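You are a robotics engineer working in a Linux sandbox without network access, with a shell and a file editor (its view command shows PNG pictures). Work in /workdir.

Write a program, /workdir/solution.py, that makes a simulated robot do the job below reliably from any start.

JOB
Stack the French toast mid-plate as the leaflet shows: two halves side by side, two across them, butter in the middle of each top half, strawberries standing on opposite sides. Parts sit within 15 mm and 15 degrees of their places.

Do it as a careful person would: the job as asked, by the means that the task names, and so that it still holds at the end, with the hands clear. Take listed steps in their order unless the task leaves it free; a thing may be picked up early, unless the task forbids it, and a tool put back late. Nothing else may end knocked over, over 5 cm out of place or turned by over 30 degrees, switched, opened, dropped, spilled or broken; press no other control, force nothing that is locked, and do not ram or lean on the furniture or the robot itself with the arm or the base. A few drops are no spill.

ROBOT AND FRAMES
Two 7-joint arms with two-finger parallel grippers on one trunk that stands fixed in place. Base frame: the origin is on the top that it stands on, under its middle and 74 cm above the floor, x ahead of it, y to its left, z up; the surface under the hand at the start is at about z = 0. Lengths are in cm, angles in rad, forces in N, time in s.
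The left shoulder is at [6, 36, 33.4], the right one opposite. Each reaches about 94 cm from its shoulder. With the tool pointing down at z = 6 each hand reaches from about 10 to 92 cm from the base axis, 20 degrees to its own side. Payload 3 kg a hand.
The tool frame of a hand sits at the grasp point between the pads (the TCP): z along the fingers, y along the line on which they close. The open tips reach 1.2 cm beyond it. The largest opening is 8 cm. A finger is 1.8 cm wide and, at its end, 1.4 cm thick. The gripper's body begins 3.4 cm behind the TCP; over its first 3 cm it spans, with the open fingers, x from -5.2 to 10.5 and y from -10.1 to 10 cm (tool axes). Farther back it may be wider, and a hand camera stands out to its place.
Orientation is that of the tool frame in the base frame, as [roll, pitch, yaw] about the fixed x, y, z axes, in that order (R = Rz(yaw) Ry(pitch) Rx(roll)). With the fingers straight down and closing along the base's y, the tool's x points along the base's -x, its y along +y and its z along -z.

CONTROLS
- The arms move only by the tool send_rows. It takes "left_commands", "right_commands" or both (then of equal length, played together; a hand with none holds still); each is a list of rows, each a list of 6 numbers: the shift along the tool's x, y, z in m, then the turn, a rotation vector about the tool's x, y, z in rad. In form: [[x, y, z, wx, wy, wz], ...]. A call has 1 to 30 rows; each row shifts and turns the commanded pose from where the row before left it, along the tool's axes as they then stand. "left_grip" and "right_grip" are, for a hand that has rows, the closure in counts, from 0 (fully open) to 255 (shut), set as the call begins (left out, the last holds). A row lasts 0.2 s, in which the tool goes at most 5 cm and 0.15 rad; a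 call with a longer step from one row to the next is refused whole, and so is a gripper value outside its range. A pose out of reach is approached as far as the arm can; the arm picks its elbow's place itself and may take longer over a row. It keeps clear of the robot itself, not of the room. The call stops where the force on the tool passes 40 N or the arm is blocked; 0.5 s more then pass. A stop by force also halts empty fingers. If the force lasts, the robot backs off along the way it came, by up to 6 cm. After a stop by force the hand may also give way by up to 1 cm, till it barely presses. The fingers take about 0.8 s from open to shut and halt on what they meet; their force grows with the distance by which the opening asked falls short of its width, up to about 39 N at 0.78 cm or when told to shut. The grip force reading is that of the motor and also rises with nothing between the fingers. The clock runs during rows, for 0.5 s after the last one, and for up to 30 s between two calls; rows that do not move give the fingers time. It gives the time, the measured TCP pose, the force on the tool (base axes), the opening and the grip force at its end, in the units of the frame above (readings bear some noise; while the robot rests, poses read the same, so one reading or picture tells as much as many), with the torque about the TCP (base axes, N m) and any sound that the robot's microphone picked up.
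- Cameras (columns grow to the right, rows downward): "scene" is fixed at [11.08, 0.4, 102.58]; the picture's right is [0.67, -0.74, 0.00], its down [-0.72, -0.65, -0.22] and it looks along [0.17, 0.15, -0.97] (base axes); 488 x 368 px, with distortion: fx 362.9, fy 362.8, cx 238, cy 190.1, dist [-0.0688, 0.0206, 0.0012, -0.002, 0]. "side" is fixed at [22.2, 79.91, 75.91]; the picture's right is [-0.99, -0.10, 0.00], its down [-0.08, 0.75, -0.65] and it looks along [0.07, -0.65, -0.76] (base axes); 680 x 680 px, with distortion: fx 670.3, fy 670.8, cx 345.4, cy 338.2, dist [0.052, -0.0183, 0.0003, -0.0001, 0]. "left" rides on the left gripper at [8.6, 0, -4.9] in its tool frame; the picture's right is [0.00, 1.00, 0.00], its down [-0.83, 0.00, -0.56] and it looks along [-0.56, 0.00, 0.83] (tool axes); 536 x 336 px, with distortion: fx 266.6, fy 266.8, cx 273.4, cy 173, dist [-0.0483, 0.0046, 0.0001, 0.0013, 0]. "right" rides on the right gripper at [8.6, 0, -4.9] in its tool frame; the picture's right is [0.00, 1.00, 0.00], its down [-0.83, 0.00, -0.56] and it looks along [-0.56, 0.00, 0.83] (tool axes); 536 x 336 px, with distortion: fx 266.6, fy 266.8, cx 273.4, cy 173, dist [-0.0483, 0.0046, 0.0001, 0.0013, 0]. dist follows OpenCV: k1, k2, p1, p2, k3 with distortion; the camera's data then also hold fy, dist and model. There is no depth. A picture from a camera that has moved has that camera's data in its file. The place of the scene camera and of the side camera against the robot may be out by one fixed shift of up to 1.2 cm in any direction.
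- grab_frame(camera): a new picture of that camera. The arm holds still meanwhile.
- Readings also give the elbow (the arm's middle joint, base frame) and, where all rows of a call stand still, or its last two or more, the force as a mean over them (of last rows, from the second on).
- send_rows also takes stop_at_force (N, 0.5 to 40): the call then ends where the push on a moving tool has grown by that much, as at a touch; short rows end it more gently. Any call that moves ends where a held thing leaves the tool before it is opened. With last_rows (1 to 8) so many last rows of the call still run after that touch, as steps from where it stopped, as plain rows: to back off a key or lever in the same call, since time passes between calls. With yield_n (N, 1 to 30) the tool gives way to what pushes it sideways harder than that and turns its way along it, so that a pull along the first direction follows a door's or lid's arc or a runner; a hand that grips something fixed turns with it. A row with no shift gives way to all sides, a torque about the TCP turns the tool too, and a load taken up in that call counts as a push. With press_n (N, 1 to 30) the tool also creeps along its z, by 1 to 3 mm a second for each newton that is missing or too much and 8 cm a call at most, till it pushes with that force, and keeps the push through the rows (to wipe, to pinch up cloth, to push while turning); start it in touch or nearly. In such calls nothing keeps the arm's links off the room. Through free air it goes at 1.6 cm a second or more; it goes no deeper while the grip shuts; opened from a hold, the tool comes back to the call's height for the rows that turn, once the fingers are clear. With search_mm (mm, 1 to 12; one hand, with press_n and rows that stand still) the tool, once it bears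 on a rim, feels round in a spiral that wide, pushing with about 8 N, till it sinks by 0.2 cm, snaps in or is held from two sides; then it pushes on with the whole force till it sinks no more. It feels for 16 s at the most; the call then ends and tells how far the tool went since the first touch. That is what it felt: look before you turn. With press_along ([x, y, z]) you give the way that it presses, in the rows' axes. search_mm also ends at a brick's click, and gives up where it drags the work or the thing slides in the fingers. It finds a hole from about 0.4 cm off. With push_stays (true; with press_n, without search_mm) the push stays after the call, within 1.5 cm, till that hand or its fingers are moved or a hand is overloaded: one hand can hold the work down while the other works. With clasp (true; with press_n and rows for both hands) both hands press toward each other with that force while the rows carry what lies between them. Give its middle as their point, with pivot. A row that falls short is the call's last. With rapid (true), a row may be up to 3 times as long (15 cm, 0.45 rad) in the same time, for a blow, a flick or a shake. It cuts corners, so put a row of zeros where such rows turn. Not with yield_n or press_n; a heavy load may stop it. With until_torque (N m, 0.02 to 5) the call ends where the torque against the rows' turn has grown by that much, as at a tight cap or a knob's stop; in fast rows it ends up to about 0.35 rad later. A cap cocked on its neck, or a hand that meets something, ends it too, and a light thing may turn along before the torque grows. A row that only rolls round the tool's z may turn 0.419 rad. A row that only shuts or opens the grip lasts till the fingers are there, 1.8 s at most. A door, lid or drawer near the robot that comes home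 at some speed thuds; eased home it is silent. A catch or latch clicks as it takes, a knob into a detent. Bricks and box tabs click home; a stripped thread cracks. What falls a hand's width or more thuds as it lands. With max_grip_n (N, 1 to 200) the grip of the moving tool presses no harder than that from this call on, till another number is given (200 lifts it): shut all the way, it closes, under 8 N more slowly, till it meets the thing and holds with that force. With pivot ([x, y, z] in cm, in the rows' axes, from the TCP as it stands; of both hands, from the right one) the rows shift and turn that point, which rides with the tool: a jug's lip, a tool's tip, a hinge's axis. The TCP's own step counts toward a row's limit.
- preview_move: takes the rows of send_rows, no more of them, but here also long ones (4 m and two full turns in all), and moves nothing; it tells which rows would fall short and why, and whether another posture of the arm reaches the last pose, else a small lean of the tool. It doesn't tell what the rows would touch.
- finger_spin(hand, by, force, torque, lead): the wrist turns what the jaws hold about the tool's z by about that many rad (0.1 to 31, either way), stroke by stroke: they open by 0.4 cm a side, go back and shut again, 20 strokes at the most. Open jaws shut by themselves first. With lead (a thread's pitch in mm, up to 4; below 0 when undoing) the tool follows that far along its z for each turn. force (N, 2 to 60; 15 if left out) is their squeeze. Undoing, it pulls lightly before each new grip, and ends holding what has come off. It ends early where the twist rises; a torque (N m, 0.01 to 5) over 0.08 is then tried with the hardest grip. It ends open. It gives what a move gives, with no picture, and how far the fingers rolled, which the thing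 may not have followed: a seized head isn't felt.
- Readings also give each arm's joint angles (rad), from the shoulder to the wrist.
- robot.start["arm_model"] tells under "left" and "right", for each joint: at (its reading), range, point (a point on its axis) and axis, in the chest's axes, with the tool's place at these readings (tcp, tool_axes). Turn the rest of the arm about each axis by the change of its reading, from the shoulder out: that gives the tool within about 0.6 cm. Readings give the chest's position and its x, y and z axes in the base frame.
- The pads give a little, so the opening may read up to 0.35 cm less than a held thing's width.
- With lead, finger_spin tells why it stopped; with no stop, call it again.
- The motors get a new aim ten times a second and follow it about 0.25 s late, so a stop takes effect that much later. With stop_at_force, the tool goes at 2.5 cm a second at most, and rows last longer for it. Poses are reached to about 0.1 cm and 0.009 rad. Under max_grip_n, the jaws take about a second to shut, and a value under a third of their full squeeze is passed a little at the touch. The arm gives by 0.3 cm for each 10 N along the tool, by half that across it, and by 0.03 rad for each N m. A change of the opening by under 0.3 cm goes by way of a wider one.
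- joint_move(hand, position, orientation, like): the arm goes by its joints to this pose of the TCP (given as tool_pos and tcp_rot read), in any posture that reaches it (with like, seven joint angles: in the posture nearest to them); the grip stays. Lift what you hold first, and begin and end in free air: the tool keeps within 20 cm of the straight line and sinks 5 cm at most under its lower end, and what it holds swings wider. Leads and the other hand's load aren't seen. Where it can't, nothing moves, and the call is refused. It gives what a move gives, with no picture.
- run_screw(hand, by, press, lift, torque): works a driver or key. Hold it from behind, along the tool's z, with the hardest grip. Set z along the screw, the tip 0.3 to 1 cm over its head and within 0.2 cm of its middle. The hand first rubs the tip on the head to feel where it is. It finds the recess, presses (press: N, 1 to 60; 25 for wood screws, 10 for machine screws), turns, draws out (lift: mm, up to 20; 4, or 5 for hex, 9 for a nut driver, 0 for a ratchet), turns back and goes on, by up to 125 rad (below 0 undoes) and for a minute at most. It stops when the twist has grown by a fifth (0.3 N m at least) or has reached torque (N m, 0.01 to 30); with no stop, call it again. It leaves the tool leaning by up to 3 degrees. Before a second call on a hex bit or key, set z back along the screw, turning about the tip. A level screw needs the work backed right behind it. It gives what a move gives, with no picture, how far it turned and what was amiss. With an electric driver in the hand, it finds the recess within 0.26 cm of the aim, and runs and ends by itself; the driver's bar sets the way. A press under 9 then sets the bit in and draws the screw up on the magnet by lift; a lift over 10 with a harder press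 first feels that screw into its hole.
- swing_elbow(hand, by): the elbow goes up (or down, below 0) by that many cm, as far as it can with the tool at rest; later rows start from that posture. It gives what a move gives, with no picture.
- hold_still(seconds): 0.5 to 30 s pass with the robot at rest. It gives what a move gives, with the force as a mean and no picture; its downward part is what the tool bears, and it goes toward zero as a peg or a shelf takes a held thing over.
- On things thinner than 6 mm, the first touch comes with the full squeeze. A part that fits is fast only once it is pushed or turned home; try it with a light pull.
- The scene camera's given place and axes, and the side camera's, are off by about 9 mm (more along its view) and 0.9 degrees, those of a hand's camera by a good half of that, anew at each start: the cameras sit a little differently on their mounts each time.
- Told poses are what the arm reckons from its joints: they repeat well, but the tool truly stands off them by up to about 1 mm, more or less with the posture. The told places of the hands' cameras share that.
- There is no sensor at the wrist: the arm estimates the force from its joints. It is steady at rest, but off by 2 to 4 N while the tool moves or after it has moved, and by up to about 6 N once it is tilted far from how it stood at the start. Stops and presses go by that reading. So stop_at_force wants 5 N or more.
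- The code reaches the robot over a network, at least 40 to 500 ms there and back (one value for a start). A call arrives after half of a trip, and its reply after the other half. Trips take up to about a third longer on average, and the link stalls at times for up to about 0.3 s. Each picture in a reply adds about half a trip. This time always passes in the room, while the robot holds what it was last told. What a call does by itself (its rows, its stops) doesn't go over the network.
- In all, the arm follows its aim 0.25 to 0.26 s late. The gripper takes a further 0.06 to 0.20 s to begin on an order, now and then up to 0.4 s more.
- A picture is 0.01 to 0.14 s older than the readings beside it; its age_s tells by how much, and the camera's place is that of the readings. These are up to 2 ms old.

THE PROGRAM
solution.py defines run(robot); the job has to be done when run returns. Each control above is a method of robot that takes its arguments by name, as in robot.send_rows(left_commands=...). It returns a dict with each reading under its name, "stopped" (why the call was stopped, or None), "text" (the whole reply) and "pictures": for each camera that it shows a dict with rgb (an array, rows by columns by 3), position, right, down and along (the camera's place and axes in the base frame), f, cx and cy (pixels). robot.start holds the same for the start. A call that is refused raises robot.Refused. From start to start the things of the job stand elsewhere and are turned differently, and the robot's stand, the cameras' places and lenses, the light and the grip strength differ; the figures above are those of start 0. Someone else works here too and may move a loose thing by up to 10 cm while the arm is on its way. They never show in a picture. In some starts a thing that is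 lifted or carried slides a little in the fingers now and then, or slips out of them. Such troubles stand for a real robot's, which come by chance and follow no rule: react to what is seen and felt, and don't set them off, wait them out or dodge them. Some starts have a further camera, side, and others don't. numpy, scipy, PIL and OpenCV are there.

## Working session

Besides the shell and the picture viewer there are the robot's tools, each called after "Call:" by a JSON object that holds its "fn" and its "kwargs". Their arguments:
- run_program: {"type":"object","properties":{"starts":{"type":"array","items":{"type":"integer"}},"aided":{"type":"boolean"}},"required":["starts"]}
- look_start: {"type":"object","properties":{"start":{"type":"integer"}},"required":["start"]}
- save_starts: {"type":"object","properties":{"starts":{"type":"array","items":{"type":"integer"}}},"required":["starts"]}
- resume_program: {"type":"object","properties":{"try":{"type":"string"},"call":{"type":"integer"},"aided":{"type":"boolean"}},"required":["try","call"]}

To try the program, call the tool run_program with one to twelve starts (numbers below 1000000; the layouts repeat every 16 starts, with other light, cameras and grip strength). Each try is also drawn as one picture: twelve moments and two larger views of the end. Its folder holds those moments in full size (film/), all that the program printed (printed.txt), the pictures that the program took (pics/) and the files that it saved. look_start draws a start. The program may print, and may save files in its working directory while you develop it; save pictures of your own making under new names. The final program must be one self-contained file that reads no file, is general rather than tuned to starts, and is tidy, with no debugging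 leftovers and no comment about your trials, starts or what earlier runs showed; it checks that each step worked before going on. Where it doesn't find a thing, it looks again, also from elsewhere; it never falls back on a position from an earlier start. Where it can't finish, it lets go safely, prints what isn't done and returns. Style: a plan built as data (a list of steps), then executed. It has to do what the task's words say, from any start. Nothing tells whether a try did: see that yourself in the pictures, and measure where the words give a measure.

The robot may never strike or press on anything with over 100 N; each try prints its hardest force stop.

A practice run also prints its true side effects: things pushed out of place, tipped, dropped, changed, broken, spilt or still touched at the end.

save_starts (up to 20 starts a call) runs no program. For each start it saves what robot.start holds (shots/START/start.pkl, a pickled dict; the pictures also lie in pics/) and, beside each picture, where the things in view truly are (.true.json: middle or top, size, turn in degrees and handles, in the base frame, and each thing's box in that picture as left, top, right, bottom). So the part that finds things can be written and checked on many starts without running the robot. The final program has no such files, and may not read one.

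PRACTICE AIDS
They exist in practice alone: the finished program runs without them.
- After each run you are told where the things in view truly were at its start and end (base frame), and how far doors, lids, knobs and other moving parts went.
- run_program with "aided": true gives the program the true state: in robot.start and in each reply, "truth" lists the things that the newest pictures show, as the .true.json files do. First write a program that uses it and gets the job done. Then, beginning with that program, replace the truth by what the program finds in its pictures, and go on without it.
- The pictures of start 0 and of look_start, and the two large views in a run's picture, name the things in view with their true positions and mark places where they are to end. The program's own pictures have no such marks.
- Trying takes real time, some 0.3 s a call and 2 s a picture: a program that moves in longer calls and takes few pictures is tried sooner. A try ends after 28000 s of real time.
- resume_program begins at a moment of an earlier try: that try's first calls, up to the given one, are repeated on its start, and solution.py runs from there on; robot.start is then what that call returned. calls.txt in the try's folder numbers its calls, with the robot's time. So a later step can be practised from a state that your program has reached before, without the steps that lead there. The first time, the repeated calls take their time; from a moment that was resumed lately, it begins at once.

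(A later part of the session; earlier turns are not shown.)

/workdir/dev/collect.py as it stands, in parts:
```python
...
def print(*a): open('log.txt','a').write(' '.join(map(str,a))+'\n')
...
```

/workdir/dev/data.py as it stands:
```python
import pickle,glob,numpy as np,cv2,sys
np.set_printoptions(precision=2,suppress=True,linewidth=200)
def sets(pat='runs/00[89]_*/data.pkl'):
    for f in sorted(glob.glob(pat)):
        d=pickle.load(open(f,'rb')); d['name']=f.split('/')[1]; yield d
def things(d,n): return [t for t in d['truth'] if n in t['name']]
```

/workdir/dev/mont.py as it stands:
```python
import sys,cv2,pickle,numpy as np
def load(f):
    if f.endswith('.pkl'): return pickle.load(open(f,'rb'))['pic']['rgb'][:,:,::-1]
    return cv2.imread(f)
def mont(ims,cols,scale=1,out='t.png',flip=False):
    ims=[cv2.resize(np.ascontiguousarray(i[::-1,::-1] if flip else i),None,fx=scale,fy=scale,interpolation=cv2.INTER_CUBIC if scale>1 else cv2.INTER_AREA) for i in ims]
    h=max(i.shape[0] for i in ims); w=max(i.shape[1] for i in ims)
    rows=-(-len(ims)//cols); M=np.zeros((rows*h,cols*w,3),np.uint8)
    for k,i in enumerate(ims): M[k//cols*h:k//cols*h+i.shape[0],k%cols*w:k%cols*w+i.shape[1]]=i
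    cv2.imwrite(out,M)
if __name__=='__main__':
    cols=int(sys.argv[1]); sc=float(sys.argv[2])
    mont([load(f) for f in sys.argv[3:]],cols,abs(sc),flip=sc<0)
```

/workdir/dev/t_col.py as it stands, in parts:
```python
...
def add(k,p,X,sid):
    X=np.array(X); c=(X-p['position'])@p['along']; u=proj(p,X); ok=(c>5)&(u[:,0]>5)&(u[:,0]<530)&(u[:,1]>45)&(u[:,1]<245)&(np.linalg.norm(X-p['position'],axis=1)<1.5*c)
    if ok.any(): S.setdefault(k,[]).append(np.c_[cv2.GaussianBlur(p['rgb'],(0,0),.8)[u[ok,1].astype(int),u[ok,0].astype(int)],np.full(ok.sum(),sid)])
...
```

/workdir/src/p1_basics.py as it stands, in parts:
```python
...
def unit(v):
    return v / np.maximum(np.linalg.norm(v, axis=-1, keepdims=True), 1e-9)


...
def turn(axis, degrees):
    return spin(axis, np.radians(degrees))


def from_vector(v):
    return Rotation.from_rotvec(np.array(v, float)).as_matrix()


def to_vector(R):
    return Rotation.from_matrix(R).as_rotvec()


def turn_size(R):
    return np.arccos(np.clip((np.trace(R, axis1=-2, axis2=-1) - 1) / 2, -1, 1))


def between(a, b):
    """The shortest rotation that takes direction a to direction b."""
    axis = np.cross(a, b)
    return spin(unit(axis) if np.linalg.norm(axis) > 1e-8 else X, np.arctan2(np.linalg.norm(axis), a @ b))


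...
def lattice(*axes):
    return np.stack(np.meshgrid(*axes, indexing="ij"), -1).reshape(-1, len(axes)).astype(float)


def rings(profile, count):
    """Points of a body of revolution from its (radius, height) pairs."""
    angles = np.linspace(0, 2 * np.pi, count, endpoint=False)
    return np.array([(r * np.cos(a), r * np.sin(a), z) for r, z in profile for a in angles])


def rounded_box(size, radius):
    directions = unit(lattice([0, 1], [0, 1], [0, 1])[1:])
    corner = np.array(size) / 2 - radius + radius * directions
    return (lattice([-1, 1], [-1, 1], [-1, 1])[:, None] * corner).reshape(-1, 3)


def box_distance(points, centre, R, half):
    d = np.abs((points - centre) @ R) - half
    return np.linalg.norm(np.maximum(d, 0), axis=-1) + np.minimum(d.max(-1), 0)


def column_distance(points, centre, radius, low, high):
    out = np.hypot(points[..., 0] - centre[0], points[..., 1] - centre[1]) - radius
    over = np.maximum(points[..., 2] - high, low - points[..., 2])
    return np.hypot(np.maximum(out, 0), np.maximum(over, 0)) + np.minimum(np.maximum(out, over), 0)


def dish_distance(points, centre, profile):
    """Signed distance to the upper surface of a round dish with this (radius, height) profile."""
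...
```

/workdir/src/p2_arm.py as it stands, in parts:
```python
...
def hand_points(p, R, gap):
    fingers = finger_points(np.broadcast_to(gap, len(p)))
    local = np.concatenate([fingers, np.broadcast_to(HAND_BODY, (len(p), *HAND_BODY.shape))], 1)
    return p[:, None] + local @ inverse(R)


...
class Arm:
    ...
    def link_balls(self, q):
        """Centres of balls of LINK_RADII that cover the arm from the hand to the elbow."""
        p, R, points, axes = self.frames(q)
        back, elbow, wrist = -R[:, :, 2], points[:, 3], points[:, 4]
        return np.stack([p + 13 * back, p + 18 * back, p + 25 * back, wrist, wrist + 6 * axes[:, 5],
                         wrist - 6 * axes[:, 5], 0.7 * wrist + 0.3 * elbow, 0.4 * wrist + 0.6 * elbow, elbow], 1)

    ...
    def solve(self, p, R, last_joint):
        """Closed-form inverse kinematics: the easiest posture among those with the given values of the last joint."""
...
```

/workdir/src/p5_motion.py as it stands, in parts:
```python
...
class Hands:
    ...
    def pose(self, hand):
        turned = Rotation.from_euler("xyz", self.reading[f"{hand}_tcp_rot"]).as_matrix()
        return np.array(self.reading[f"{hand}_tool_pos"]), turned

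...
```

View /workdir/t.png

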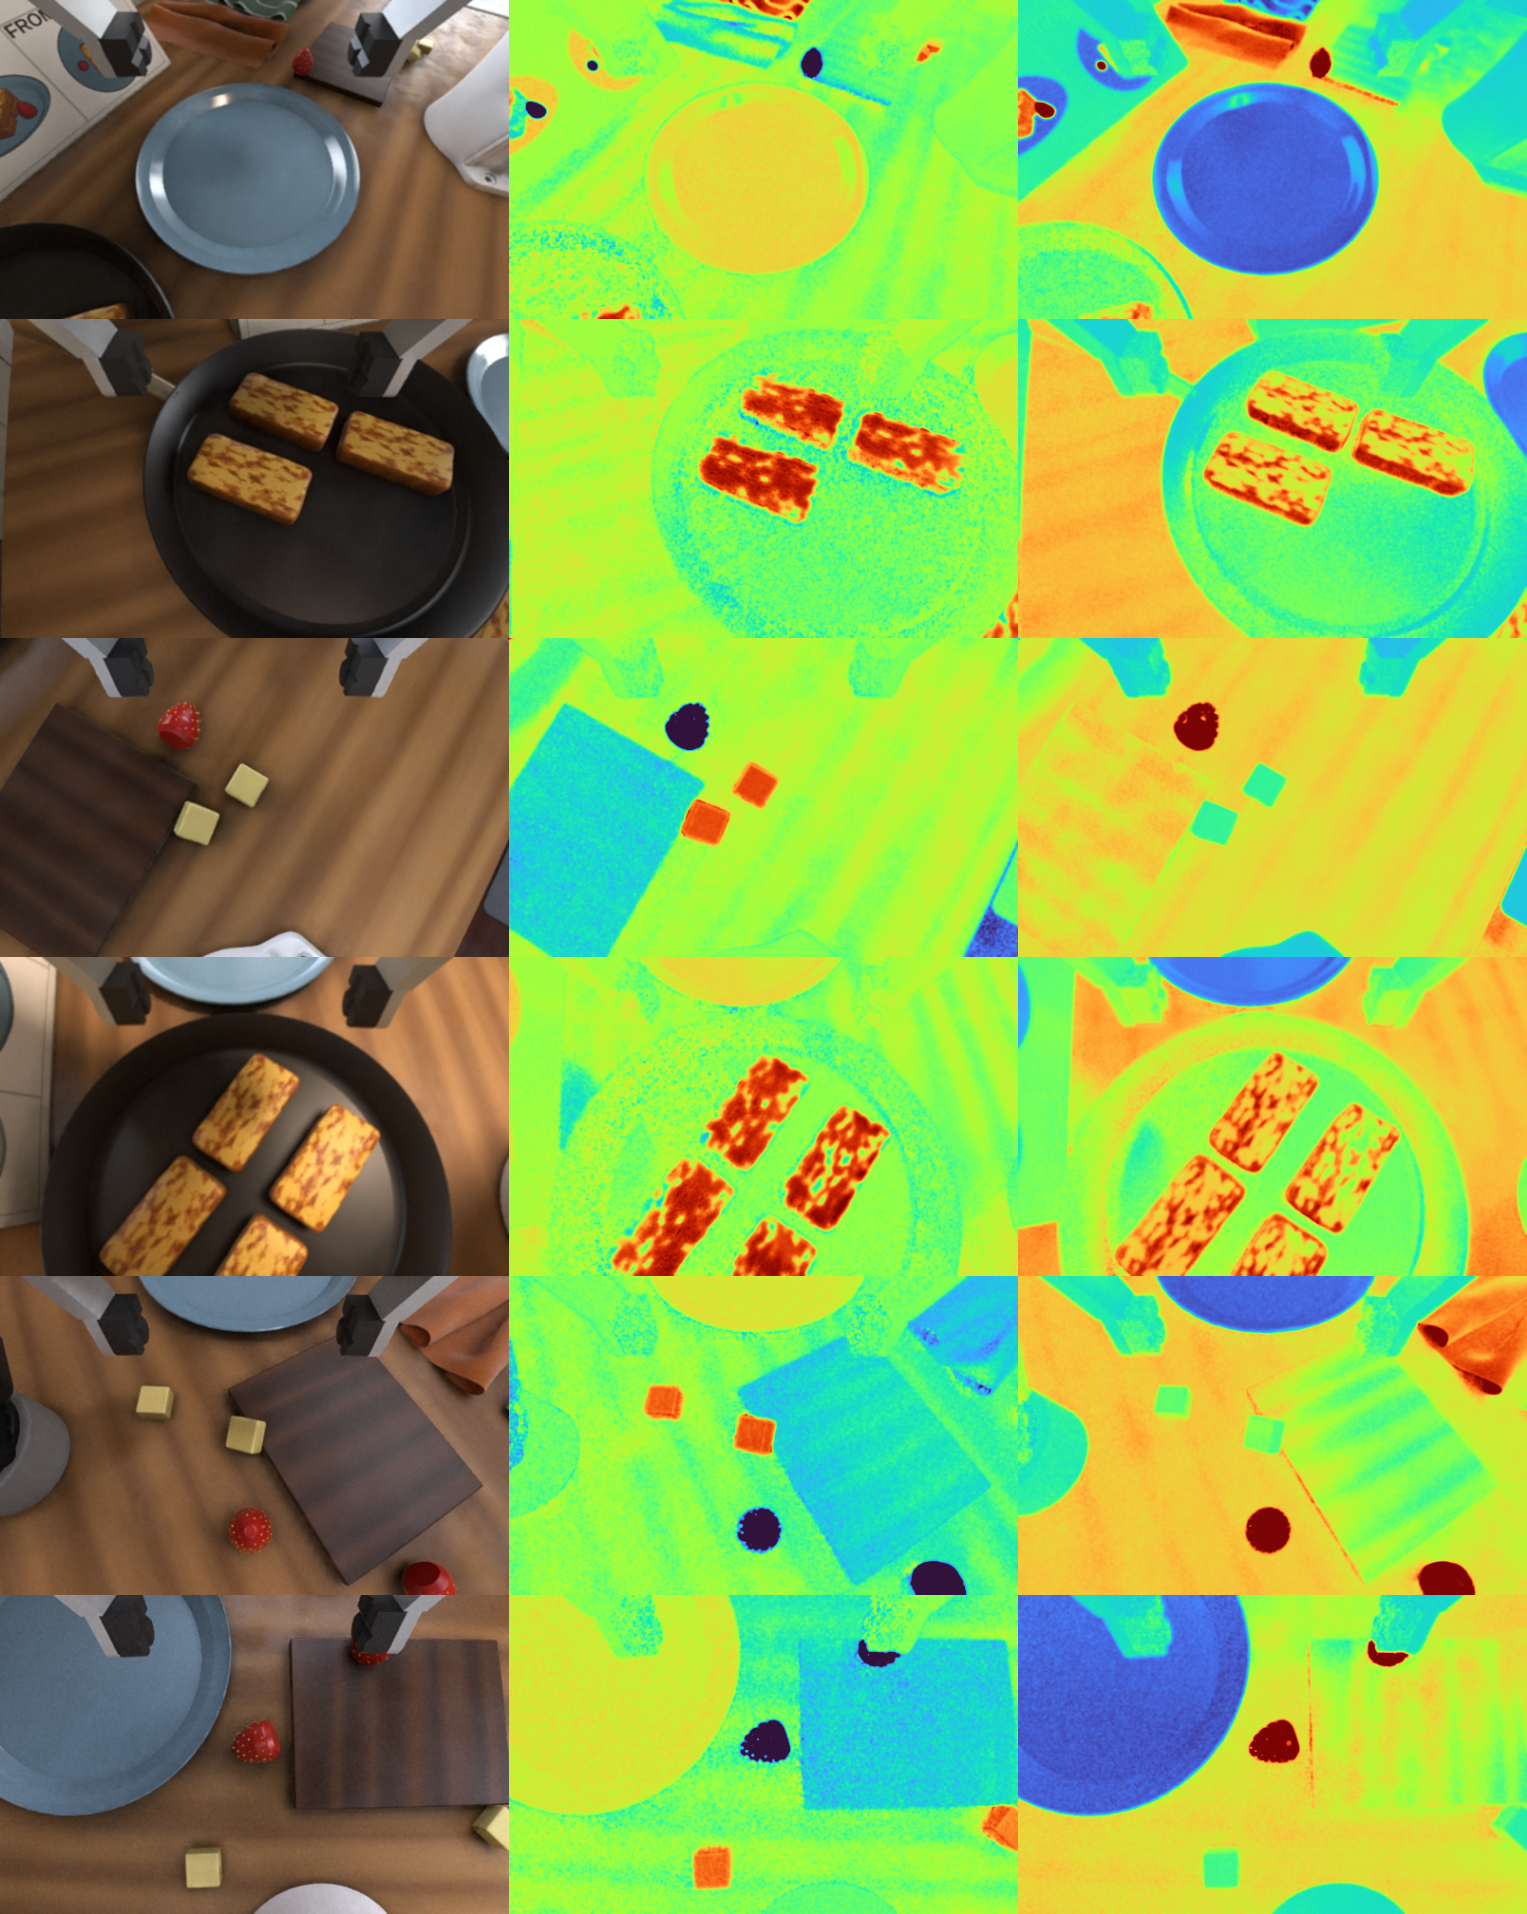

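```bash
cd /workdir; cat > src/p3_things.py <<'E'
# ---------------------------------------------------------------- the things and the room they take

WORK_AREA = np.array([(7.0, -72.0), (49.0, 68.0)])
LEAFLET_FOOT = 52.0


@dataclass(frozen=True, eq=False)
class Kind:
    name: str
    count: int
    size: np.ndarray
    shape: np.ndarray           # points about its middle whose hull is the thing
    symmetry: float             # degrees about its upright axis after which it looks the same; 0 if it is round
    tilts: tuple = (0,)         # degrees of tilt at which it rests on a level floor
    profile: np.ndarray = None  # (radius, height) of the upper side of a dish


def block(name, count, size, corner, symmetry, tilts=(0,)):
    return Kind(name, count, np.array(size), rounded_box(size, corner), symmetry, tilts)


def dish(name, profile):
    radius, height = np.max(profile, 0)
    shape = rings([(radius, height / 2 - 0.15), (0.7 * radius, -height / 2)], 72)
    return Kind(name, 1, np.array([2 * radius, 2 * radius, height]), shape, 0, profile=np.array(profile))


PLATE = dish("plate", [(0, 0.5), (9.8, 0.5), (11.6, 2.1), (12.79, 2.1), (12.8, 0)])
PAN = dish("pan", [(0, 0.5), (11.6, 0.5), (14.3, 4.8), (15.19, 4.8), (15.2, 0)])
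BOARD = block("board", 1, (14.0, 18.0, 1.2), 0.05, 180)
TOAST = block("toast half", 4, (9.9, 4.9, 2.2), 0.45, 180)
BUTTER = block("butter", 2, (2.6, 2.6, 1.6), 0.15, 90, (0, 90))
BERRY_PROFILE = [(1.1, -1.8), (1.5, -1.35), (1.6, -0.7), (1.45, 0.1), (1.05, 1.1), (0.4, 1.8)]
BERRY = Kind("strawberry", 2, np.array([3.2, 3.2, 3.6]), rings(BERRY_PROFILE, 20), 0, (0, 108))
GROUND = (PLATE, PAN, BOARD)
PARTS = (TOAST, BUTTER, BERRY)


@dataclass(eq=False)
class Thing:
    kind: Kind
    p: np.ndarray
    R: np.ndarray
    doubt: float = 0.0  # how ill it matches the pictures

    @property
    def tilt(self):
        return np.degrees(np.arccos(np.clip(self.R[2, 2], -1, 1)))

    @property
    def yaw(self):
        return np.degrees(np.arctan2(self.R[1, 0], self.R[0, 0]))

    def points(self):
        return self.p + self.kind.shape @ self.R.T

    def distance(self, points):
        if self.kind.profile is not None:
            return dish_distance(points, self.p, self.kind.profile)
        if self.kind is not BERRY:
            return box_distance(points, self.p, self.R, self.kind.size / 2)
        ends = [np.linalg.norm(points - self.p - z * self.R[:, 2], axis=-1) - r for z, r in ((-0.55, 1.7), (0.7, 1.2))]
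        return np.minimum(*ends)


@dataclass
class Scene:
    """What is known of the table."""
    bases: list
    things: list = field(default_factory=list)

    def all(self, *kinds):
        return [thing for thing in self.things if thing.kind in kinds]

    def without(self, thing):
        return replace(self, things=[other for other in self.things if other is not thing])

    def floors(self, p):
        """Heights of what could bear a part over this point, from the lowest up."""
        heights = [0.0]
        for thing in self.all(*GROUND, TOAST):
            if thing.kind.profile is not None:
                heights[0] = max(heights[0], np.interp(np.linalg.norm((p - thing.p)[:2]), *thing.kind.profile.T))
            elif thing.distance(np.append(p[:2], thing.p[2])) < 0.3:
                heights.append(thing.p[2] + thing.kind.size[2] / 2)
        return sorted(heights)

    def clearances(self, points):
        """Signed distances of points to the table, the robot's stand, the leaflet and each thing: a row for each."""
        x, z = points[..., 0], points[..., 2]
        stand = [box_distance(points, np.array([-1.0, 0, 5]), np.eye(3), np.array([7.0, 3, 5])),
                 column_distance(points, (0, 0), 5.0, -1, 6), column_distance(points, (-1, 0), 3.0, -1, 150)]
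        for base in self.bases:
            stand += [column_distance(points, base, 6.3, -1, 40), column_distance(points, base, 12.0, 26, 41),
                      column_distance(points, base - [2.5, 0], 10.0, -1, 2.5)]
        rows = [z, np.min(stand, 0) - 1.0, 0.85 * (LEAFLET_FOOT + 0.5 * np.minimum(z, 26) - x)]
        return np.array(rows + [thing.distance(points) for thing in self.things])

    def hand_clearances(self, p, R, gap):
        return self.clearances(hand_points(p, R, gap)).min(-1)

    def link_clearance(self, arm, q):
        """Least room between the arm's links and the things, for each posture; the robot itself minds its stand."""
        rows = self.clearances(arm.link_balls(q)) - LINK_RADII
        rows[1] += 3.0
        return rows.min((0, 2))


E
cat > src/p4_vision.py <<'E'
# ---------------------------------------------------------------- seeing

PLATE_TINT = np.array([-0.17, -0.10])
FINGER_SHADOW = np.vstack([FINGER, lattice([-1.5, 1.5], [0.0, 3.5], [-3.5])])
OUTLINE_POINTS = 48
SIGHT_STEPS = np.array([0.5, 1.0, 1.7, 2.6, 3.8, 5.5])[:, None, None]


@dataclass
class Camera:
    """How a hand camera differs from its data: shift and turn on its mount (own axes), and colour cast."""
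    mount: np.ndarray = field(default_factory=lambda: np.zeros(6))
    tint: np.ndarray = field(default_factory=lambda: np.zeros(2))


def disc(radius):
    return cv2.getStructuringElement(cv2.MORPH_ELLIPSE, (2 * radius + 1, 2 * radius + 1))


class View:
    """One picture of a hand camera, without its lens distortion."""

    def __init__(self, picture, camera, pose, gap):
        self.focal, self.centre = np.array([picture["f"], picture["fy"]]), np.array([picture["cx"], picture["cy"]])
        matrix = np.vstack([np.column_stack([np.diag(self.focal), self.centre]), UP])
        self.shape = picture["rgb"].shape[:2]
        lens = cv2.initUndistortRectifyMap(matrix, np.array(picture["dist"], float), None, matrix, self.shape[::-1],
                                           cv2.CV_32FC1)
        rgb = cv2.remap(np.asarray(picture["rgb"], np.float32), *lens, cv2.INTER_LINEAR, borderMode=cv2.BORDER_REPLICATE)
        self.log = np.log(cv2.GaussianBlur(rgb, (0, 0), 0.8) + 6)
        self.told = np.array(picture["position"]), np.array([picture[axis] for axis in ("right", "down", "along")]).T
        self.fingers = [pose[0] + ((FINGER_SHADOW + gap / 2 * Y) * [1, side, 1]) @ pose[1].T for side in (1, -1)]
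        self.set_camera(camera)

    def set_camera(self, camera):
        self.p, self.R = mounted(*self.told, camera.mount)
        self.tint, self.edge_maps = camera.tint, {}
        self.blocked = self.cover(self.fingers, 5)

    def project(self, points):
        local = (points - self.p) @ self.R
        return local[..., :2] / np.maximum(local[..., 2:], 0.5) * self.focal + self.centre, local[..., 2]

    def rays(self, pixels):
        return np.insert((pixels - self.centre) / self.focal, 2, 1, axis=-1) @ self.R.T

    def at_height(self, pixel, z):
        ray = self.rays(pixel)
        return self.p + ray * (z - self.p[2]) / min(ray[2], -0.05)

    def cover(self, hulls, margin):
        """The pixels that these convex bodies take up."""
        mask = np.zeros(self.shape, np.uint8)
        for points in hulls:
            cv2.fillConvexPoly(mask, cv2.convexHull(np.round(self.project(points)[0]).astype(np.int32)), 1)
        return cv2.dilate(mask, disc(margin))

    def sample(self, image, pixels, outside):
        return ndimage.map_coordinates(image, np.moveaxis(pixels, -1, 0)[::-1], order=1, cval=outside, output=float)

    def shows(self, points):
        pixels, depth = self.project(points)
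        return (self.sample(self.blocked, pixels, 1) < 0.5) & (depth > 2)

    def chroma(self):
        """Logarithms of red over green and of green over blue."""
        return np.moveaxis(self.log[..., :2] - self.log[..., 1:] - self.tint, -1, 0)

    def wood(self):
        red, green = self.chroma()
        return (np.abs(green - 1.15 * red) < 0.12) & (red > 0.13) & (red < 0.5)

    def mask(self, kind):
        red, green = self.chroma()
        if kind is PLATE:
            return (red < 0.03) & (red + green < 0.05) & (green - 1.2 * red > -0.02) & (self.shade() > -0.7)
        if kind is PAN:
            return (self.shade() < -0.55) & (red + green < 0.6) | self.mask(TOAST) & (self.shade(25) < -0.3)
        if kind is BOARD:
            return ndimage.median_filter(green - 1.15 * red + 0.1 * self.shade(), 5) < -0.11
        if kind is TOAST:
            return (green - 0.5 * red > 0.38) & (red > 0.12)
        if kind is BUTTER:
            return (green - 1.2 * red > 0.17) & (red < 0.21) & (green > 0.2) & (self.shade() > -0.6)
        return red - 0.5 * green > 0.5

    def shade(self, reach=1):
        """Logarithm of the brightness against that of the table; with reach, of the darkest pixel that near."""
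        level, wood = self.log.mean(-1), self.wood()
        table = np.percentile(level[wood] if wood.mean() > 0.02 else level, 65)
        return ndimage.minimum_filter(level, reach) - table

    def edges(self, kind):
        """Signed distance in pixels to the edge of the patches of this kind's colour, below 0 inside them."""
        if kind not in self.edge_maps:
            mask = cv2.morphologyEx((self.mask(kind) & (self.blocked == 0)).astype(np.uint8), cv2.MORPH_CLOSE, disc(1))
            mask = cv2.morphologyEx(fill_holes(mask, 0.012 if kind in PARTS else 1), cv2.MORPH_OPEN, disc(2))
            inside, outside = (cv2.distanceTransform(m, cv2.DIST_L2, cv2.DIST_MASK_PRECISE) for m in (mask, 1 - mask))
            self.edge_maps[kind] = np.clip(np.where(mask, 0.5 - inside, outside - 0.5), -400, 400)
        return self.edge_maps[kind]

    def outline(self, thing):
        """Evenly spread points where the lines of sight graze the thing, and the outward normals there."""
        points = thing.points()
        pixels = self.project(points)[0]
        ring = cv2.convexHull(pixels.astype(np.float32), returnPoints=False)[:, 0]
        a, b = points[ring], points[np.roll(ring, -1)]
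        lengths = np.linalg.norm(pixels[np.roll(ring, -1)] - pixels[ring], axis=1) + 1e-9
        ends = np.cumsum(lengths)
        along = (np.arange(OUTLINE_POINTS) + 0.5) / OUTLINE_POINTS * ends[-1]
        side = np.searchsorted(ends, along)
        grazed = b[side] + ((ends[side] - along) / lengths[side])[:, None] * (a - b)[side]
        normals = unit(np.cross(a - self.p, b - self.p))[side]
        return grazed, normals * np.sign(dot(normals, grazed - thing.p))[:, None]

    def misses(self, kind, grazed):
        """How far, in cm, each point of an outline lies outside the patch of its colour."""
        pixels, depth = self.project(grazed)
        return self.sample(self.edges(kind), pixels, 0) * depth / self.focal[0]


def mounted(p, R, mount):
    return p + R @ mount[:3], R @ from_vector(mount[3:])


def fill_holes(mask, share):
    """Fills the holes of a mask that are smaller than this share of the picture."""
    _, labels, stats, _ = cv2.connectedComponentsWithStats(1 - mask, connectivity=4)
    small = stats[:, cv2.CC_STAT_AREA] < share * mask.size
    small[np.concatenate([labels[0], labels[-1], labels[:, 0], labels[:, -1]])] = False
    return mask | small[labels].astype(np.uint8)


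E
cat > dev/lib.py <<'E'
import sys; sys.path.insert(0,'/workdir/dev')
from data import *
from mont import mont
exec(''.join(open(f).read() for f in sorted(glob.glob('/workdir/src/p[1-4]_*.py'))))
def mk(v,cam=None):
    w=View(v['pic'],cam or Camera(),v['pose'],v['gap']); w.rgb=np.clip(np.exp(w.log)-6,0,255).astype(np.uint8); return w
def tint(d,hand):
    pl=np.array(things(d,'plate')[0]['centre']); o=[]
    for v in d['views']:
        if v['hand']==hand and v['tag']=='cal':
            w=mk(v); u=w.project(pl+lattice(np.arange(-7,8.),np.arange(-7,8.),[-.6]))[0]
            o.append([np.median(w.sample(c,u,0)) for c in w.chroma()])
    return np.mean(o,0)-PLATE_TINT
COL={PLATE:(255,120,0),PAN:(0,255,0),BOARD:(255,0,255),TOAST:(0,255,255),BUTTER:(255,255,255),BERRY:(255,255,0)}
def draw(w,kinds=COL,fits=()):
    im=np.ascontiguousarray(w.rgb[:,:,::-1]); im[cv2.morphologyEx(w.blocked,cv2.MORPH_GRADIENT,disc(1))>0]=(90,90,90)
    for k in kinds: im[np.abs(w.edges(k)-.5)<.3]=COL[k]
    for t in fits:
        for u in w.project(w.outline(t)[0])[0]: cv2.circle(im,(int(round(u[0])),int(round(u[1]))),1 if t.kind in GROUND else 0,(0,0,255) if t.kind is not BERRY else (0,255,0),-1)
    return im
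E
cat > dev/t_mask.py <<'E'
exec(open('dev/lib.py').read())
ims=[]; k=int(sys.argv[1])
for n,d in enumerate(sets()):
    T={h:tint(d,h) for h in HANDS}
    vs=[v for v in d['views'] if v['tag']=='survey']
    v=vs[(1,3)[(n+k)%2]]; ims.append(draw(mk(v,Camera(tint=T[v['hand']]))))
mont(ims,4,.9,flip=True)
E
python3 dev/t_mask.py 0
```

```text
(no output)
```

View /workdir/t.png

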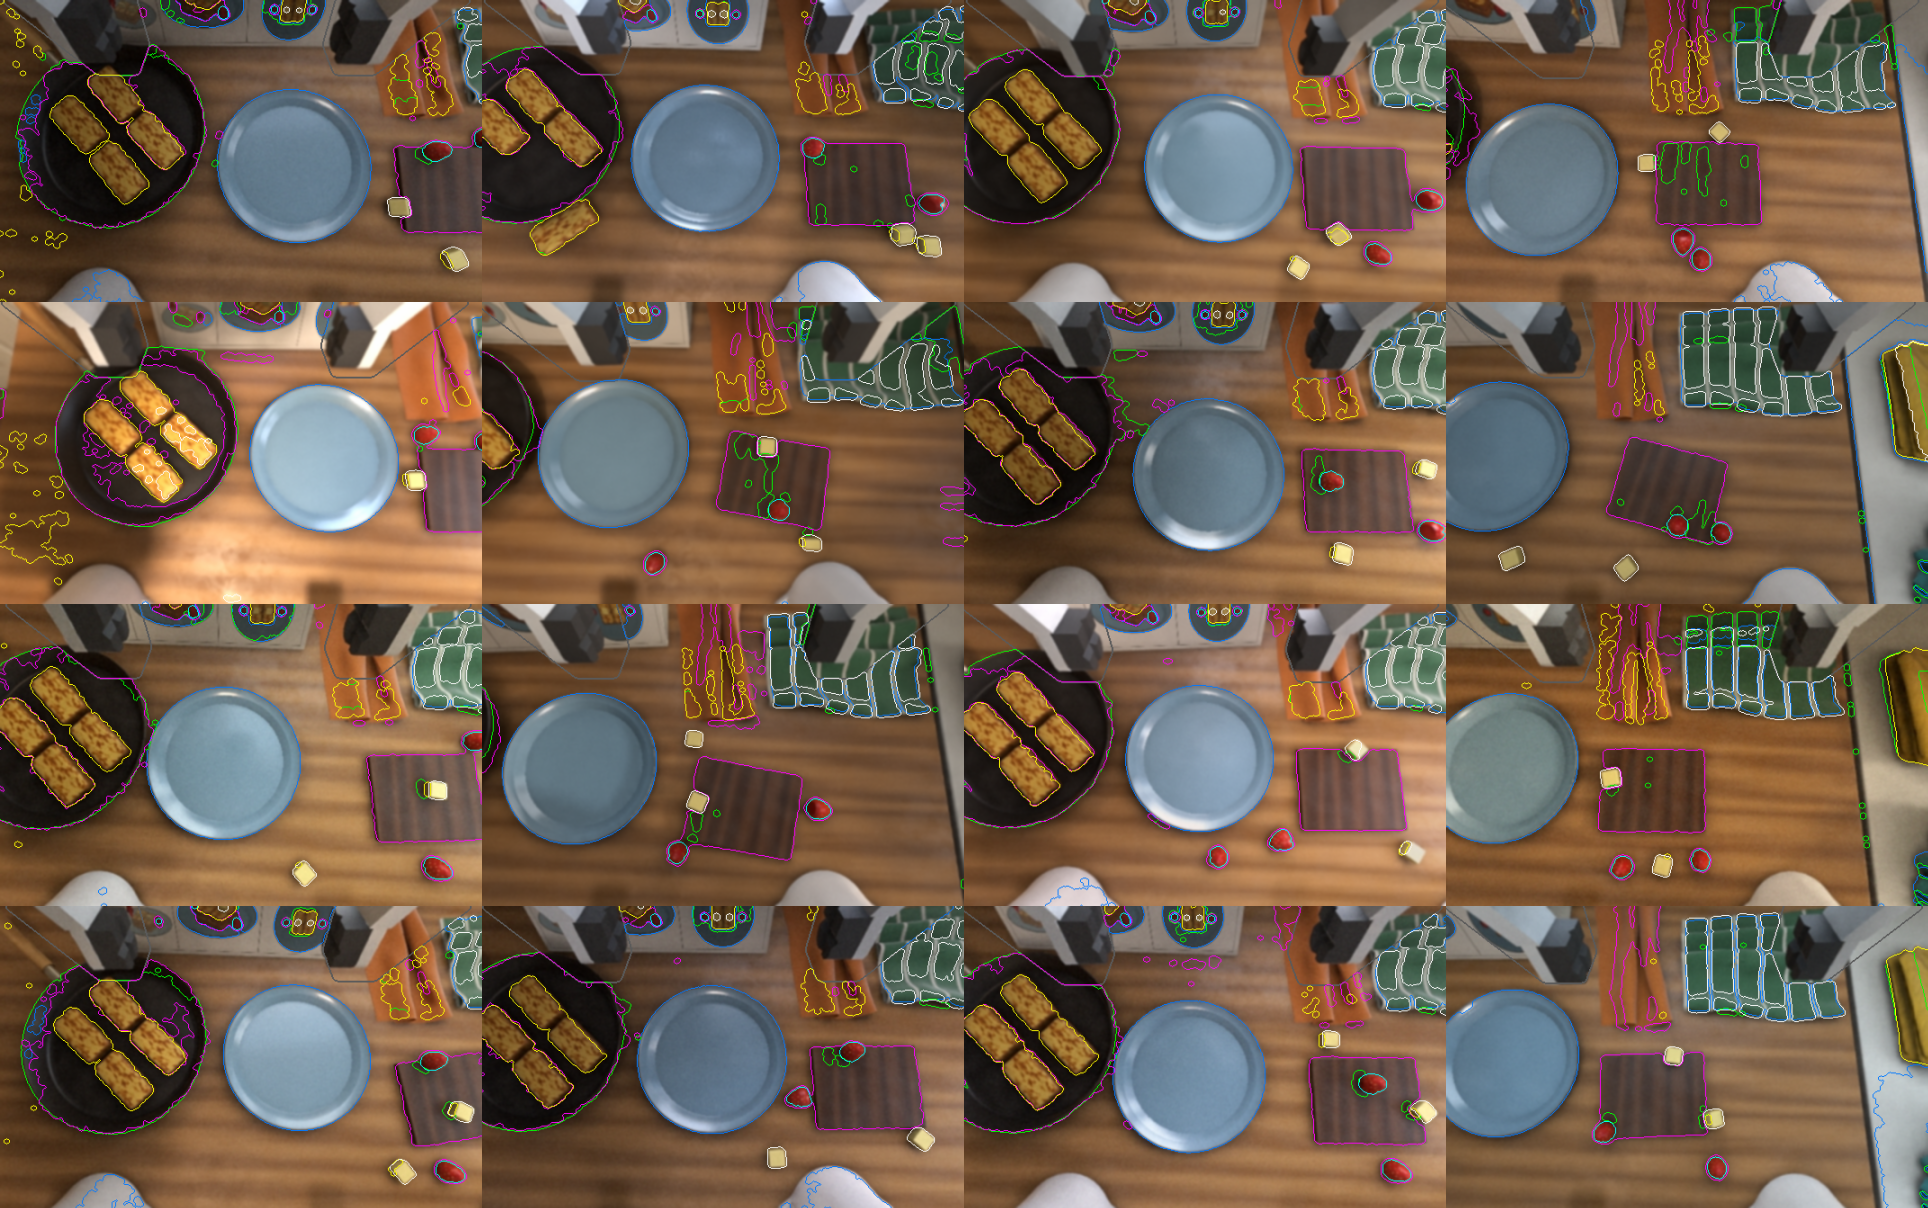

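```bash
cd /workdir; python3 - <<'E'
s=open('src/p4_vision.py').read()
a=s.index("    def mask(self, kind):"); b=s.index("    def shade(")
s=s[:a]+'''    def mask(self, kind):
        """The pixels of this kind's colour."""
        red, green = self.chroma()
        yellow = green - 1.2 * red
        if kind is PLATE:
            return (red < 0.03) & (red + green < 0.05) & (green < 0.1) & (yellow > -0.02) & (self.shade() > -0.7)
        if kind is PAN:
            return (self.shade() < -0.55) & (red + green < 0.6) | self.mask(TOAST) & (self.shade(25) < -0.3)
        if kind is BOARD:
            return ndimage.median_filter(green - 1.15 * red + 0.1 * self.shade(), 5) < -0.11
        glaring = self.log[..., 0] > np.log(250)
        if kind is TOAST:
            golden = (green - 0.5 * red > 0.38) & ((red > 0.12) | glaring & (green > 0.5))
            return golden & (ndimage.uniform_filter(1.0 * (yellow > 0.22), 15) > 0.06)
        if kind is BUTTER:
            return (yellow > 0.17) & (np.abs(red - 0.05) < 0.16) & ~(glaring & (green > 0.55)) & (self.shade() > -0.6)
        return red - 0.5 * green > 0.5

'''+s[b:]
s=s.replace('''    def misses(self, kind, grazed):
        """How far, in cm, each point of an outline lies outside the patch of its colour."""
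        pixels, depth = self.project(grazed)
        return self.sample(self.edges(kind), pixels, 0) * depth / self.focal[0]
''','''    def misses(self, kind, grazed):
        """How far each point of an outline lies outside the patch of its colour, and how far it well might."""
        pixels, depth = self.project(grazed)
        pixel = depth / self.focal[0]
        return self.sample(self.edges(kind), pixels, 0) * pixel, pixel + 0.015 * kind.size[1]
''')
s+='''def stiffness(shifts, degrees, axes=np.eye(3)):
    """How firmly a pose is known, from its spread along and about the given axes."""
    both = np.kron(np.eye(2), axes)
    return both @ np.diag(np.concatenate([shifts, np.radians(degrees)]) ** -2.0) @ both.T


RESTING = stiffness([30, 30, 0.1], [0.3, 0.3, 200])
LOOSE = stiffness([30, 30, 1.5], [60, 60, 200])
UNSEEN, BELIEVED, UNUSUAL = 0.55, 0.48, 0.05


class Matcher:
    """Finds the poses at which the outlines of things match the patches of their colour in some views."""

    def __init__(self, views, scene, kind):
        self.views, self.scene, self.kind = views, scene, kind
        self.twins = [view.cover([twin.points() for twin in scene.all(kind)], 2) for view in views]

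    def evidence(self, thing, careful):
        """Misses of the outline's visible points in units of their play, their slopes by the pose, and the rest's count."""
        misses, slopes, unseen = [np.zeros(0)], [np.zeros((0, 6))], 0
        near = [other for other in self.scene.things if careful and other.distance(thing.points()).min() < 4]
        for view, twins in zip(self.views, self.twins):
            grazed, normals = view.outline(thing)
            seen = view.shows(grazed)
            if seen.mean() < 0.25:
                continue
            seen &= view.sample(twins, view.project(grazed)[0], 0) < 0.5
            for other in near:
                seen &= other.distance(grazed + SIGHT_STEPS * unit(view.p - grazed)).min(0) > 0
            miss, play = view.misses(thing.kind, grazed)
            misses.append((miss / play)[seen])
            slopes.append((np.hstack([normals, np.cross(grazed - thing.p, normals)]) / play[:, None])[seen])
            unseen += (~seen).sum()
        return np.concatenate(misses), np.concatenate(slopes), unseen

    def fit(self, thing, firmness, softness, careful=False, anchor=None):
        """Moves a thing onto its patches, held to the anchor, or else to a floor at its tilt."""
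        thing = replace(thing)
        for soft in softness:
            misses, slopes, _ = self.evidence(thing, careful)
            weights = 0.3 / (1 + (misses / soft) ** 2)
            strain = self.strain(thing, anchor)
            damping = np.diag([0.5, 0.5, 0.5, 4, 4, 4])
            step = -np.linalg.solve(slopes.T * weights @ slopes + firmness + damping,
                                    slopes.T * weights @ misses + firmness @ strain)
            thing.p, thing.R = thing.p + step[:3], from_vector(step[3:]) @ thing.R
        misses, _, unseen = self.evidence(thing, careful)
        strain = self.strain(thing, anchor)
        costs = np.minimum(np.abs(misses) / 2.5, 1).sum() + UNSEEN * (unseen + 1) + 0.3 * strain @ firmness @ strain
        thing.doubt = costs / (len(misses) + unseen + 1)
        return thing

    def strain(self, thing, anchor):
        if anchor:
            return np.concatenate([thing.p - anchor.p, to_vector(thing.R @ anchor.R.T)])
        gaps = thing.points()[:, 2].min() - np.array(self.scene.floors(thing.p) if thing.kind in PARTS else [0.0])
        return np.concatenate([UP * gaps[np.abs(gaps).argmin()], to_vector(thing.R @ thing.at_rest().T)])

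    def best(self, guesses):
        """The best match from some rough poses: lying level as a rule, or else propped on something."""
        level = [guess for guess in guesses if turn_size(guess.R @ guess.at_rest().T) < 0.05]
        fits = [self.polish(level, RESTING)] if level else []
        if self.kind in PARTS:
            propped = self.polish([guess for guess in guesses if guess not in level] + fits, LOOSE)
            fits.append(replace(propped, doubt=propped.doubt + UNUSUAL))
        return min(fits, key=lambda thing: thing.doubt)

    def polish(self, guesses, firmness):
        rough = sorted((self.fit(guess, firmness, (12, 8, 5, 3, 2)) for guess in guesses), key=lambda thing: thing.doubt)
        fine = (self.fit(thing, firmness, (3, 2, 1.5, 1, 1, 1, 1), careful=True) for thing in rough[:3])
        return min(fine, key=lambda thing: thing.doubt)

    def guesses(self, p):
        """Rough poses of all likely turns about a point."""
        kind = self.kind
        turns = [turn(UP, yaw) for yaw in range(0, kind.symmetry or 1, 30)]
        turns += [turn(UP, yaw) @ turn(X, tilt) for tilt in kind.tilts[1:] + kind.props for yaw in range(0, 360, 45)]
        slack = (kind.size[0] - kind.size[1]) / 2
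        return [Thing(kind, p + shift * R[:, 0], R) for R in turns for shift in ({-slack, 0, slack} if slack > 0 else [0])]

    def seeds(self):
        """Points at the middles of patches that are about as wide as this kind and that nothing known explains."""
        found = []
        for view in self.views:
            known = self.scene.all(*{self.kind, BUTTER} if self.kind is TOAST else [self.kind])
            spare = (view.edges(self.kind) < 0) & (view.cover([thing.points() for thing in known], 3) == 0)
            depth = cv2.distanceTransform(np.pad(spare, 1).astype(np.uint8), cv2.DIST_L2, 5)[1:-1, 1:-1]
            while depth.max() > 3:
                row, column = np.unravel_index(depth.argmax(), depth.shape)
                pixel, radius = np.array([column, row]), depth[row, column]
                cv2.circle(depth, (int(column), int(row)), int(2.2 * radius) + 2, 0, -1)
                for p in self.landings(view, pixel):
                    width = 2 * radius * view.project(p)[1] / view.focal[0] / self.kind.size[:2].min()
                    if 0.4 < width < 1.7 and (WORK_AREA[0] < p[:2]).all() and (p[:2] < WORK_AREA[1]).all():
                        found.append((abs(width - 1.1), p))
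        return [p for _, p in sorted(found, key=lambda item: item[0])]

    def landings(self, view, pixel):
        """Where a thing seen at this pixel may rest."""
        half = self.kind.size[2] / 2
        if self.kind in GROUND:
            return [view.at_height(pixel, half)]
        levels = {round(z, 1) for height in (1, 3.5, 6) for z in self.scene.floors(view.at_height(pixel, height))}
        places = [view.at_height(pixel, z + half) for z in levels]
        return [p for p in places if abs(self.scene.floors(p)[-1] + half - p[2]) < 1.3] or [view.at_height(pixel, half)]

    def discover(self):
        """The best match among the patches that nothing known explains, or None."""
        tried, best = [], None
        for p in self.seeds():
            if len(tried) < 6 and all(np.linalg.norm(p - other) > 0.4 * self.kind.size[1] for other in tried):
                tried.append(p)
                thing = self.best(self.guesses(p))
                if thing.doubt < (best.doubt if best else BELIEVED) and self.scene.has_room(thing):
                    best = thing
                if best and best.doubt < 0.6 * BELIEVED:
                    break
        return best


def in_sight(thing, view):
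    return view.shows(view.outline(thing)[0]).mean() > (0.7 if thing.kind in PARTS else 0.45)


def update(scene, views, kinds=GROUND + PARTS):
    """Brings the scene up to date with these views: refits what is known, drops what is gone, finds what is missing."""
    for kind in kinds:
        for thing in scene.all(kind):
            if any(in_sight(thing, view) for view in views):
                refit(scene, thing, views)
        known = len(scene.all(kind))
        while len(scene.all(kind)) < kind.count and (thing := Matcher(views, scene, kind).discover()):
            scene.things.append(thing)
        for thing in scene.all(kind)[known:] if kind.count > 1 else []:
            refit(scene, thing, views)


def refit(scene, thing, views):
    matcher = Matcher(views, scene.without(thing), thing.kind)
    better = matcher.best([thing, replace(thing, R=thing.at_rest())])
    if better.doubt > 0.5 * BELIEVED:
        better = matcher.best([better, *matcher.guesses(thing.p)])
    if better.doubt < BELIEVED:
        thing.p, thing.R, thing.doubt = better.p, better.R, better.doubt
    else:
        scene.things.remove(thing)


def calibrate(camera, views, plate):
    """Sets a camera's mount and colour cast so that its views agree on the plate, and moves the plate there."""
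    inner = plate.p + lattice(np.arange(-7, 8), np.arange(-7, 8), [0])
    colours = [[view.sample(layer, view.project(inner)[0], 0)[view.shows(inner)] for layer in view.chroma()]
               for view in views]
    camera.tint = camera.tint + np.median(np.hstack(colours), 1) - PLATE_TINT
    spread = np.array([0.35] * 3 + [np.radians(0.4)] * 3 + [2.0, 2.0, 0.5])
    state, origin = np.concatenate([camera.mount, np.zeros(3)]), plate.p
    for soft in (5, 3, 2, 1, 0.7, 0.5, 0.5):
        normal, pull = np.diag(spread ** -2.0), state / spread ** 2
        for view in views:
            view.set_camera(camera)
            grazed, normals = view.outline(plate)
            pixels, depth = view.project(grazed)
            per_cm = view.focal[0] / depth[:, None]
            miss = view.sample(view.edges(PLATE), pixels, 0) + state[8]
            slopes = np.hstack([-normals @ view.R * per_cm, -np.cross(grazed - view.p, normals) @ view.R * per_cm,
                                normals[:, :2] * per_cm, np.ones_like(per_cm)])
            weights = view.shows(grazed) / (1 + (miss / soft) ** 2)
            normal, pull = normal + slopes.T * weights @ slopes, pull + slopes.T * weights @ miss
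        state = state - np.linalg.solve(normal, pull)
        camera.mount, plate.p = state[:6], origin + [*state[6:8], 0]
    for view in views:
        view.set_camera(camera)


'''
s=s.replace('''        self.set_camera(camera)

    def set_camera(self, camera):
        self.p, self.R = mounted(*self.told, camera.mount)
        self.tint, self.edge_maps = camera.tint, {}
        self.blocked''','''        self.tint, self.edge_maps = camera.tint, {}
        self.set_camera(camera)

    def set_camera(self, camera):
        self.p, self.R = mounted(*self.told, camera.mount)
        if self.tint is not camera.tint:
            self.tint, self.edge_maps = camera.tint, {}
        self.blocked''')
open('src/p4_vision.py','w').write(s)
s=open('src/p3_things.py').read()
s=s.replace('''    profile: np.ndarray = None ''','''    props: tuple = ()           # and about which when propped on an edge
    profile: np.ndarray = None ''')
s=s.replace('''def block(name, count, size, corner, symmetry, tilts=(0,)):
    return Kind(name, count, np.array(size), rounded_box(size, corner), symmetry, tilts)''','''def block(name, count, size, corner, *turns):
    return Kind(name, count, np.array(size), rounded_box(size, corner), *turns)''')
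s=s.replace("0.15, 90, (0, 90))","0.15, 90, (0, 90), (35,))")
s=s.replace('''    def points(self):
        return self.p + self.kind.shape @ self.R.T
''','''    def at_rest(self):
        """The nearest orientation in which it would lie on a level floor."""
        axis = self.R[:, 2]
        if self.kind is BERRY:
            tilt = np.radians(min(self.kind.tilts, key=lambda tilt: abs(tilt - self.tilt)))
            return between(axis, np.sin(tilt) * unit(axis * [1, 1, 0] + 1e-6 * X) + np.cos(tilt) * UP) @ self.R
        axis = max(self.R.T if 90 in self.kind.tilts else [axis], key=lambda v: abs(v[2]))
        return between(axis * np.sign(axis[2]), UP) @ self.R

    def points(self):
        return self.p + self.kind.shape @ self.R.T
''')
s=s.replace("thing.p[2])) < 0.3:","thing.p[2])) < 1.2:")
s=s.replace('''    def floors(self, p):''','''    def has_room(self, thing):
        """Whether a thing could be there without being deep inside another."""
        return all(other.distance(thing.p + 0.6 * thing.kind.shape @ thing.R.T).min() > -0.3 for other in self.things)

    def floors(self, p):''')
open('src/p3_things.py','w').write(s)
E
cat >> dev/lib.py <<'E'
NAME={PLATE:'plate',PAN:'skillet',BOARD:'board',TOAST:'toast',BUTTER:'butter',BERRY:'straw'}
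BASES=[np.array([6,36.]),np.array([6,-36.])]
def err(d,t):
    ts=things(d,NAME[t.kind])
    if not ts: return None
    g=min(ts,key=lambda g:np.linalg.norm(g['centre']-t.p)); e=t.p-g['centre']
    if t.kind is PAN: e=e+8.45*np.array([-np.cos(np.radians(g['yaw'])),-np.sin(np.radians(g['yaw'])),0]); e[2]=0
    tl=t.tilt if t.kind is BERRY else min(t.tilt,180-t.tilt); gt=g['tilt'] if t.kind is BERRY else min(g['tilt'],180-g['tilt'])
    sy=t.kind.symmetry; ey=((t.yaw-g['yaw']+sy/2)%sy-sy/2)*(1) if sy and gt<5 else 0
    return e,tl,gt,ey
def setup(d):
    sc=Scene(BASES); cams={h:Camera() for h in HANDS}; V=[mk(v,cams[v['hand']]) for v in d['views']]
    for w,v in zip(V,d['views']): w.tag,w.hand=v['tag'],v['hand']
    update(sc,[w for w in V if w.tag=='survey'],[PLATE]); pl=sc.all(PLATE)[0]; P=[]
    for h in HANDS:
        calibrate(cams[h],[w for w in V if w.hand==h and w.tag in('survey','cal') and in_sight(pl,w)],pl); P.append(err(d,pl)[0][:2])
        for w in V:
            if w.hand==h: w.set_camera(cams[h])
    return sc,cams,V,P
E
cat > dev/t_fit.py <<'E'
exec(open('dev/lib.py').read())
import time
for d in sets():
    t0=time.time(); sc,cams,V,P=setup(d); t1=time.time()
    update(sc,[w for w in V if w.tag=='survey']); t2=time.time()
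    o=[]
    for t in sc.things:
        r=err(d,t)
        if r: o.append(f'{t.kind.name[:2]}{np.linalg.norm(r[0]):.1f}/{t.doubt:.2f}'+(f'[{r[1]:.0f}:{r[2]:.0f}]' if abs(r[1]-r[2])>8 else ''))
    print(d['name'][9:],f'{t1-t0:.1f} {t2-t1:.1f}s',*P,len(sc.things),*o)
E
python3 dev/t_fit.py
```

```text
1 0.7 7.1s [-0.05  0.  ] [-0.08 -0.03] 11 pl0.1/0.11 pa0.1/0.20 bo0.1/0.24 to0.3/0.25 to0.2/0.30 to0.4/0.36[33:0] to0.2/0.40 bu0.6/0.24[42:0] bu0.1/0.17 st0.1/0.11 st0.1/0.24
13 0.6 8.5s [0.03 0.09] [0.01 0.15] 11 pl0.2/0.10 pa0.3/0.36 bo0.1/0.15 to0.8/0.36 to0.7/0.40[8:0] to0.7/0.42[10:0] to0.1/0.45 bu0.2/0.21 bu0.1/0.17 st0.1/0.16 st0.2/0.16
3 0.7 6.5s [-0.03  0.07] [-0.02  0.04] 10 pl0.1/0.10 pa0.3/0.31 bo0.0/0.19 to0.2/0.25 to0.3/0.29 to0.3/0.32 bu0.2/0.27 bu0.5/0.27[21:0] st0.2/0.12 st0.1/0.18
4 0.6 6.8s [-0.01 -0.06] [ 0.03 -0.02] 11 pl0.1/0.10 pa0.2/0.23 bo0.1/0.20 to0.2/0.29 to0.8/0.32[30:0] to0.4/0.32[24:0] to1.1/0.35[41:0] bu0.8/0.26[32:0] bu0.6/0.22[21:0] st0.3/0.18 st0.1/0.22
6 0.7 10.8s [-0.1  -0.09] [ 0.01 -0.07] 11 pl0.1/0.20 pa0.3/0.28 bo0.2/0.23 to0.7/0.30 to0.8/0.30 to0.9/0.33 to0.8/0.35 bu0.8/0.26[34:0] bu0.8/0.32[66:90] st0.2/0.20 st0.1/0.28
9 0.6 10.9s [-0.02  0.01] [ 0.05 -0.02] 11 pl0.1/0.21 pa0.2/0.29 bo0.2/0.27 to0.4/0.28[19:0] to0.1/0.29 to0.1/0.31 to0.2/0.31 bu0.7/0.25 bu0.7/0.31[35:0] st0.2/0.21 st0.1/0.27
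16 0.5 9.6s [-0.01 -0.  ] [0.08 0.01] 10 pl0.0/0.10 pa0.4/0.29 bo0.0/0.18 to0.3/0.23 to0.3/0.33 to0.8/0.34 bu0.7/0.26[37:0] bu0.8/0.31[30:0] st0.2/0.18 st0.2/0.21
18 0.6 5.0s [-0.04  0.1 ] [-0.08 -0.  ] 11 pl0.1/0.11 pa0.3/0.25 bo0.1/0.18 to0.4/0.27 to0.4/0.29 to0.4/0.28 to0.4/0.41 bu0.5/0.26[12:0] bu0.6/0.27 st0.1/0.15 st0.1/0.25
21 0.6 8.8s [-0.1   0.08] [-0.13  0.06] 11 pl0.1/0.10 pa0.2/0.30 bo0.1/0.14 to0.3/0.27 to0.3/0.29 to0.3/0.31 to0.3/0.37 bu0.6/0.25[42:0] bu0.6/0.32[22:0] st0.1/0.22 st0.1/0.22
23 0.4 8.6s [-0.07  0.06] [ 0.02 -0.  ] 11 pl0.1/0.10 pa0.2/0.27 bo0.2/0.22 to0.1/0.32 to0.1/0.33 to0.1/0.33 to0.2/0.36 bu0.6/0.25[42:0] bu0.6/0.25[38:0] st0.1/0.21 st0.2/0.12
24 0.5 11.0s [ 0.   -0.01] [-0.02  0.11] 11 pl0.1/0.09 pa0.3/0.27 bo0.1/0.20 to0.3/0.25 to0.3/0.30 to0.3/0.34 to0.5/0.45 bu0.2/0.27 bu0.1/0.38 st0.3/0.25 st0.1/0.25
26 0.6 9.7s [-0.02  0.07] [0.04 0.04] 11 pl0.1/0.11 pa0.3/0.35 bo0.1/0.22 to0.4/0.24 to0.4/0.28 to0.4/0.32 to0.4/0.40 bu0.4/0.21[37:0] bu0.6/0.25[36:0] st0.1/0.25 st0.1/0.27
27 0.5 8.2s [-0.18  0.01] [-0.08 -0.07] 11 pl0.2/0.21 pa0.2/0.21 bo0.2/0.23 to0.2/0.28 to0.3/0.31 to0.3/0.39[27:0] to0.5/0.39[36:0] bu0.2/0.17 bu0.4/0.26[16:0] st0.1/0.12 st0.1/0.16
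28 0.5 9.8s [0.03 0.01] [0.02 0.14] 10 pl0.1/0.09 pa0.0/0.29 bo0.1/0.12 to0.3/0.40 to0.5/0.44[10:0] to0.6/0.46 bu0.1/0.20 bu0.5/0.26[45:0] st0.6/0.26[108:0] st0.2/0.11
30 0.7 9.5s [0.07 0.07] [0.04 0.13] 11 pl0.1/0.10 pa0.2/0.24 bo0.1/0.20 to0.4/0.23 to0.3/0.28 to0.4/0.34 to0.4/0.38 bu0.2/0.26 bu0.6/0.25[39:0] st0.1/0.16 st0.2/0.18
31 0.7 6.0s [0.1  0.11] [0.   0.09] 11 pl0.1/0.10 pa0.3/0.32 bo0.1/0.24 to0.2/0.26 to0.3/0.28 to0.2/0.28 to0.3/0.36[40:0] bu0.6/0.25[41:0] bu0.2/0.22 st0.2/0.10 st0.1/0.17
```

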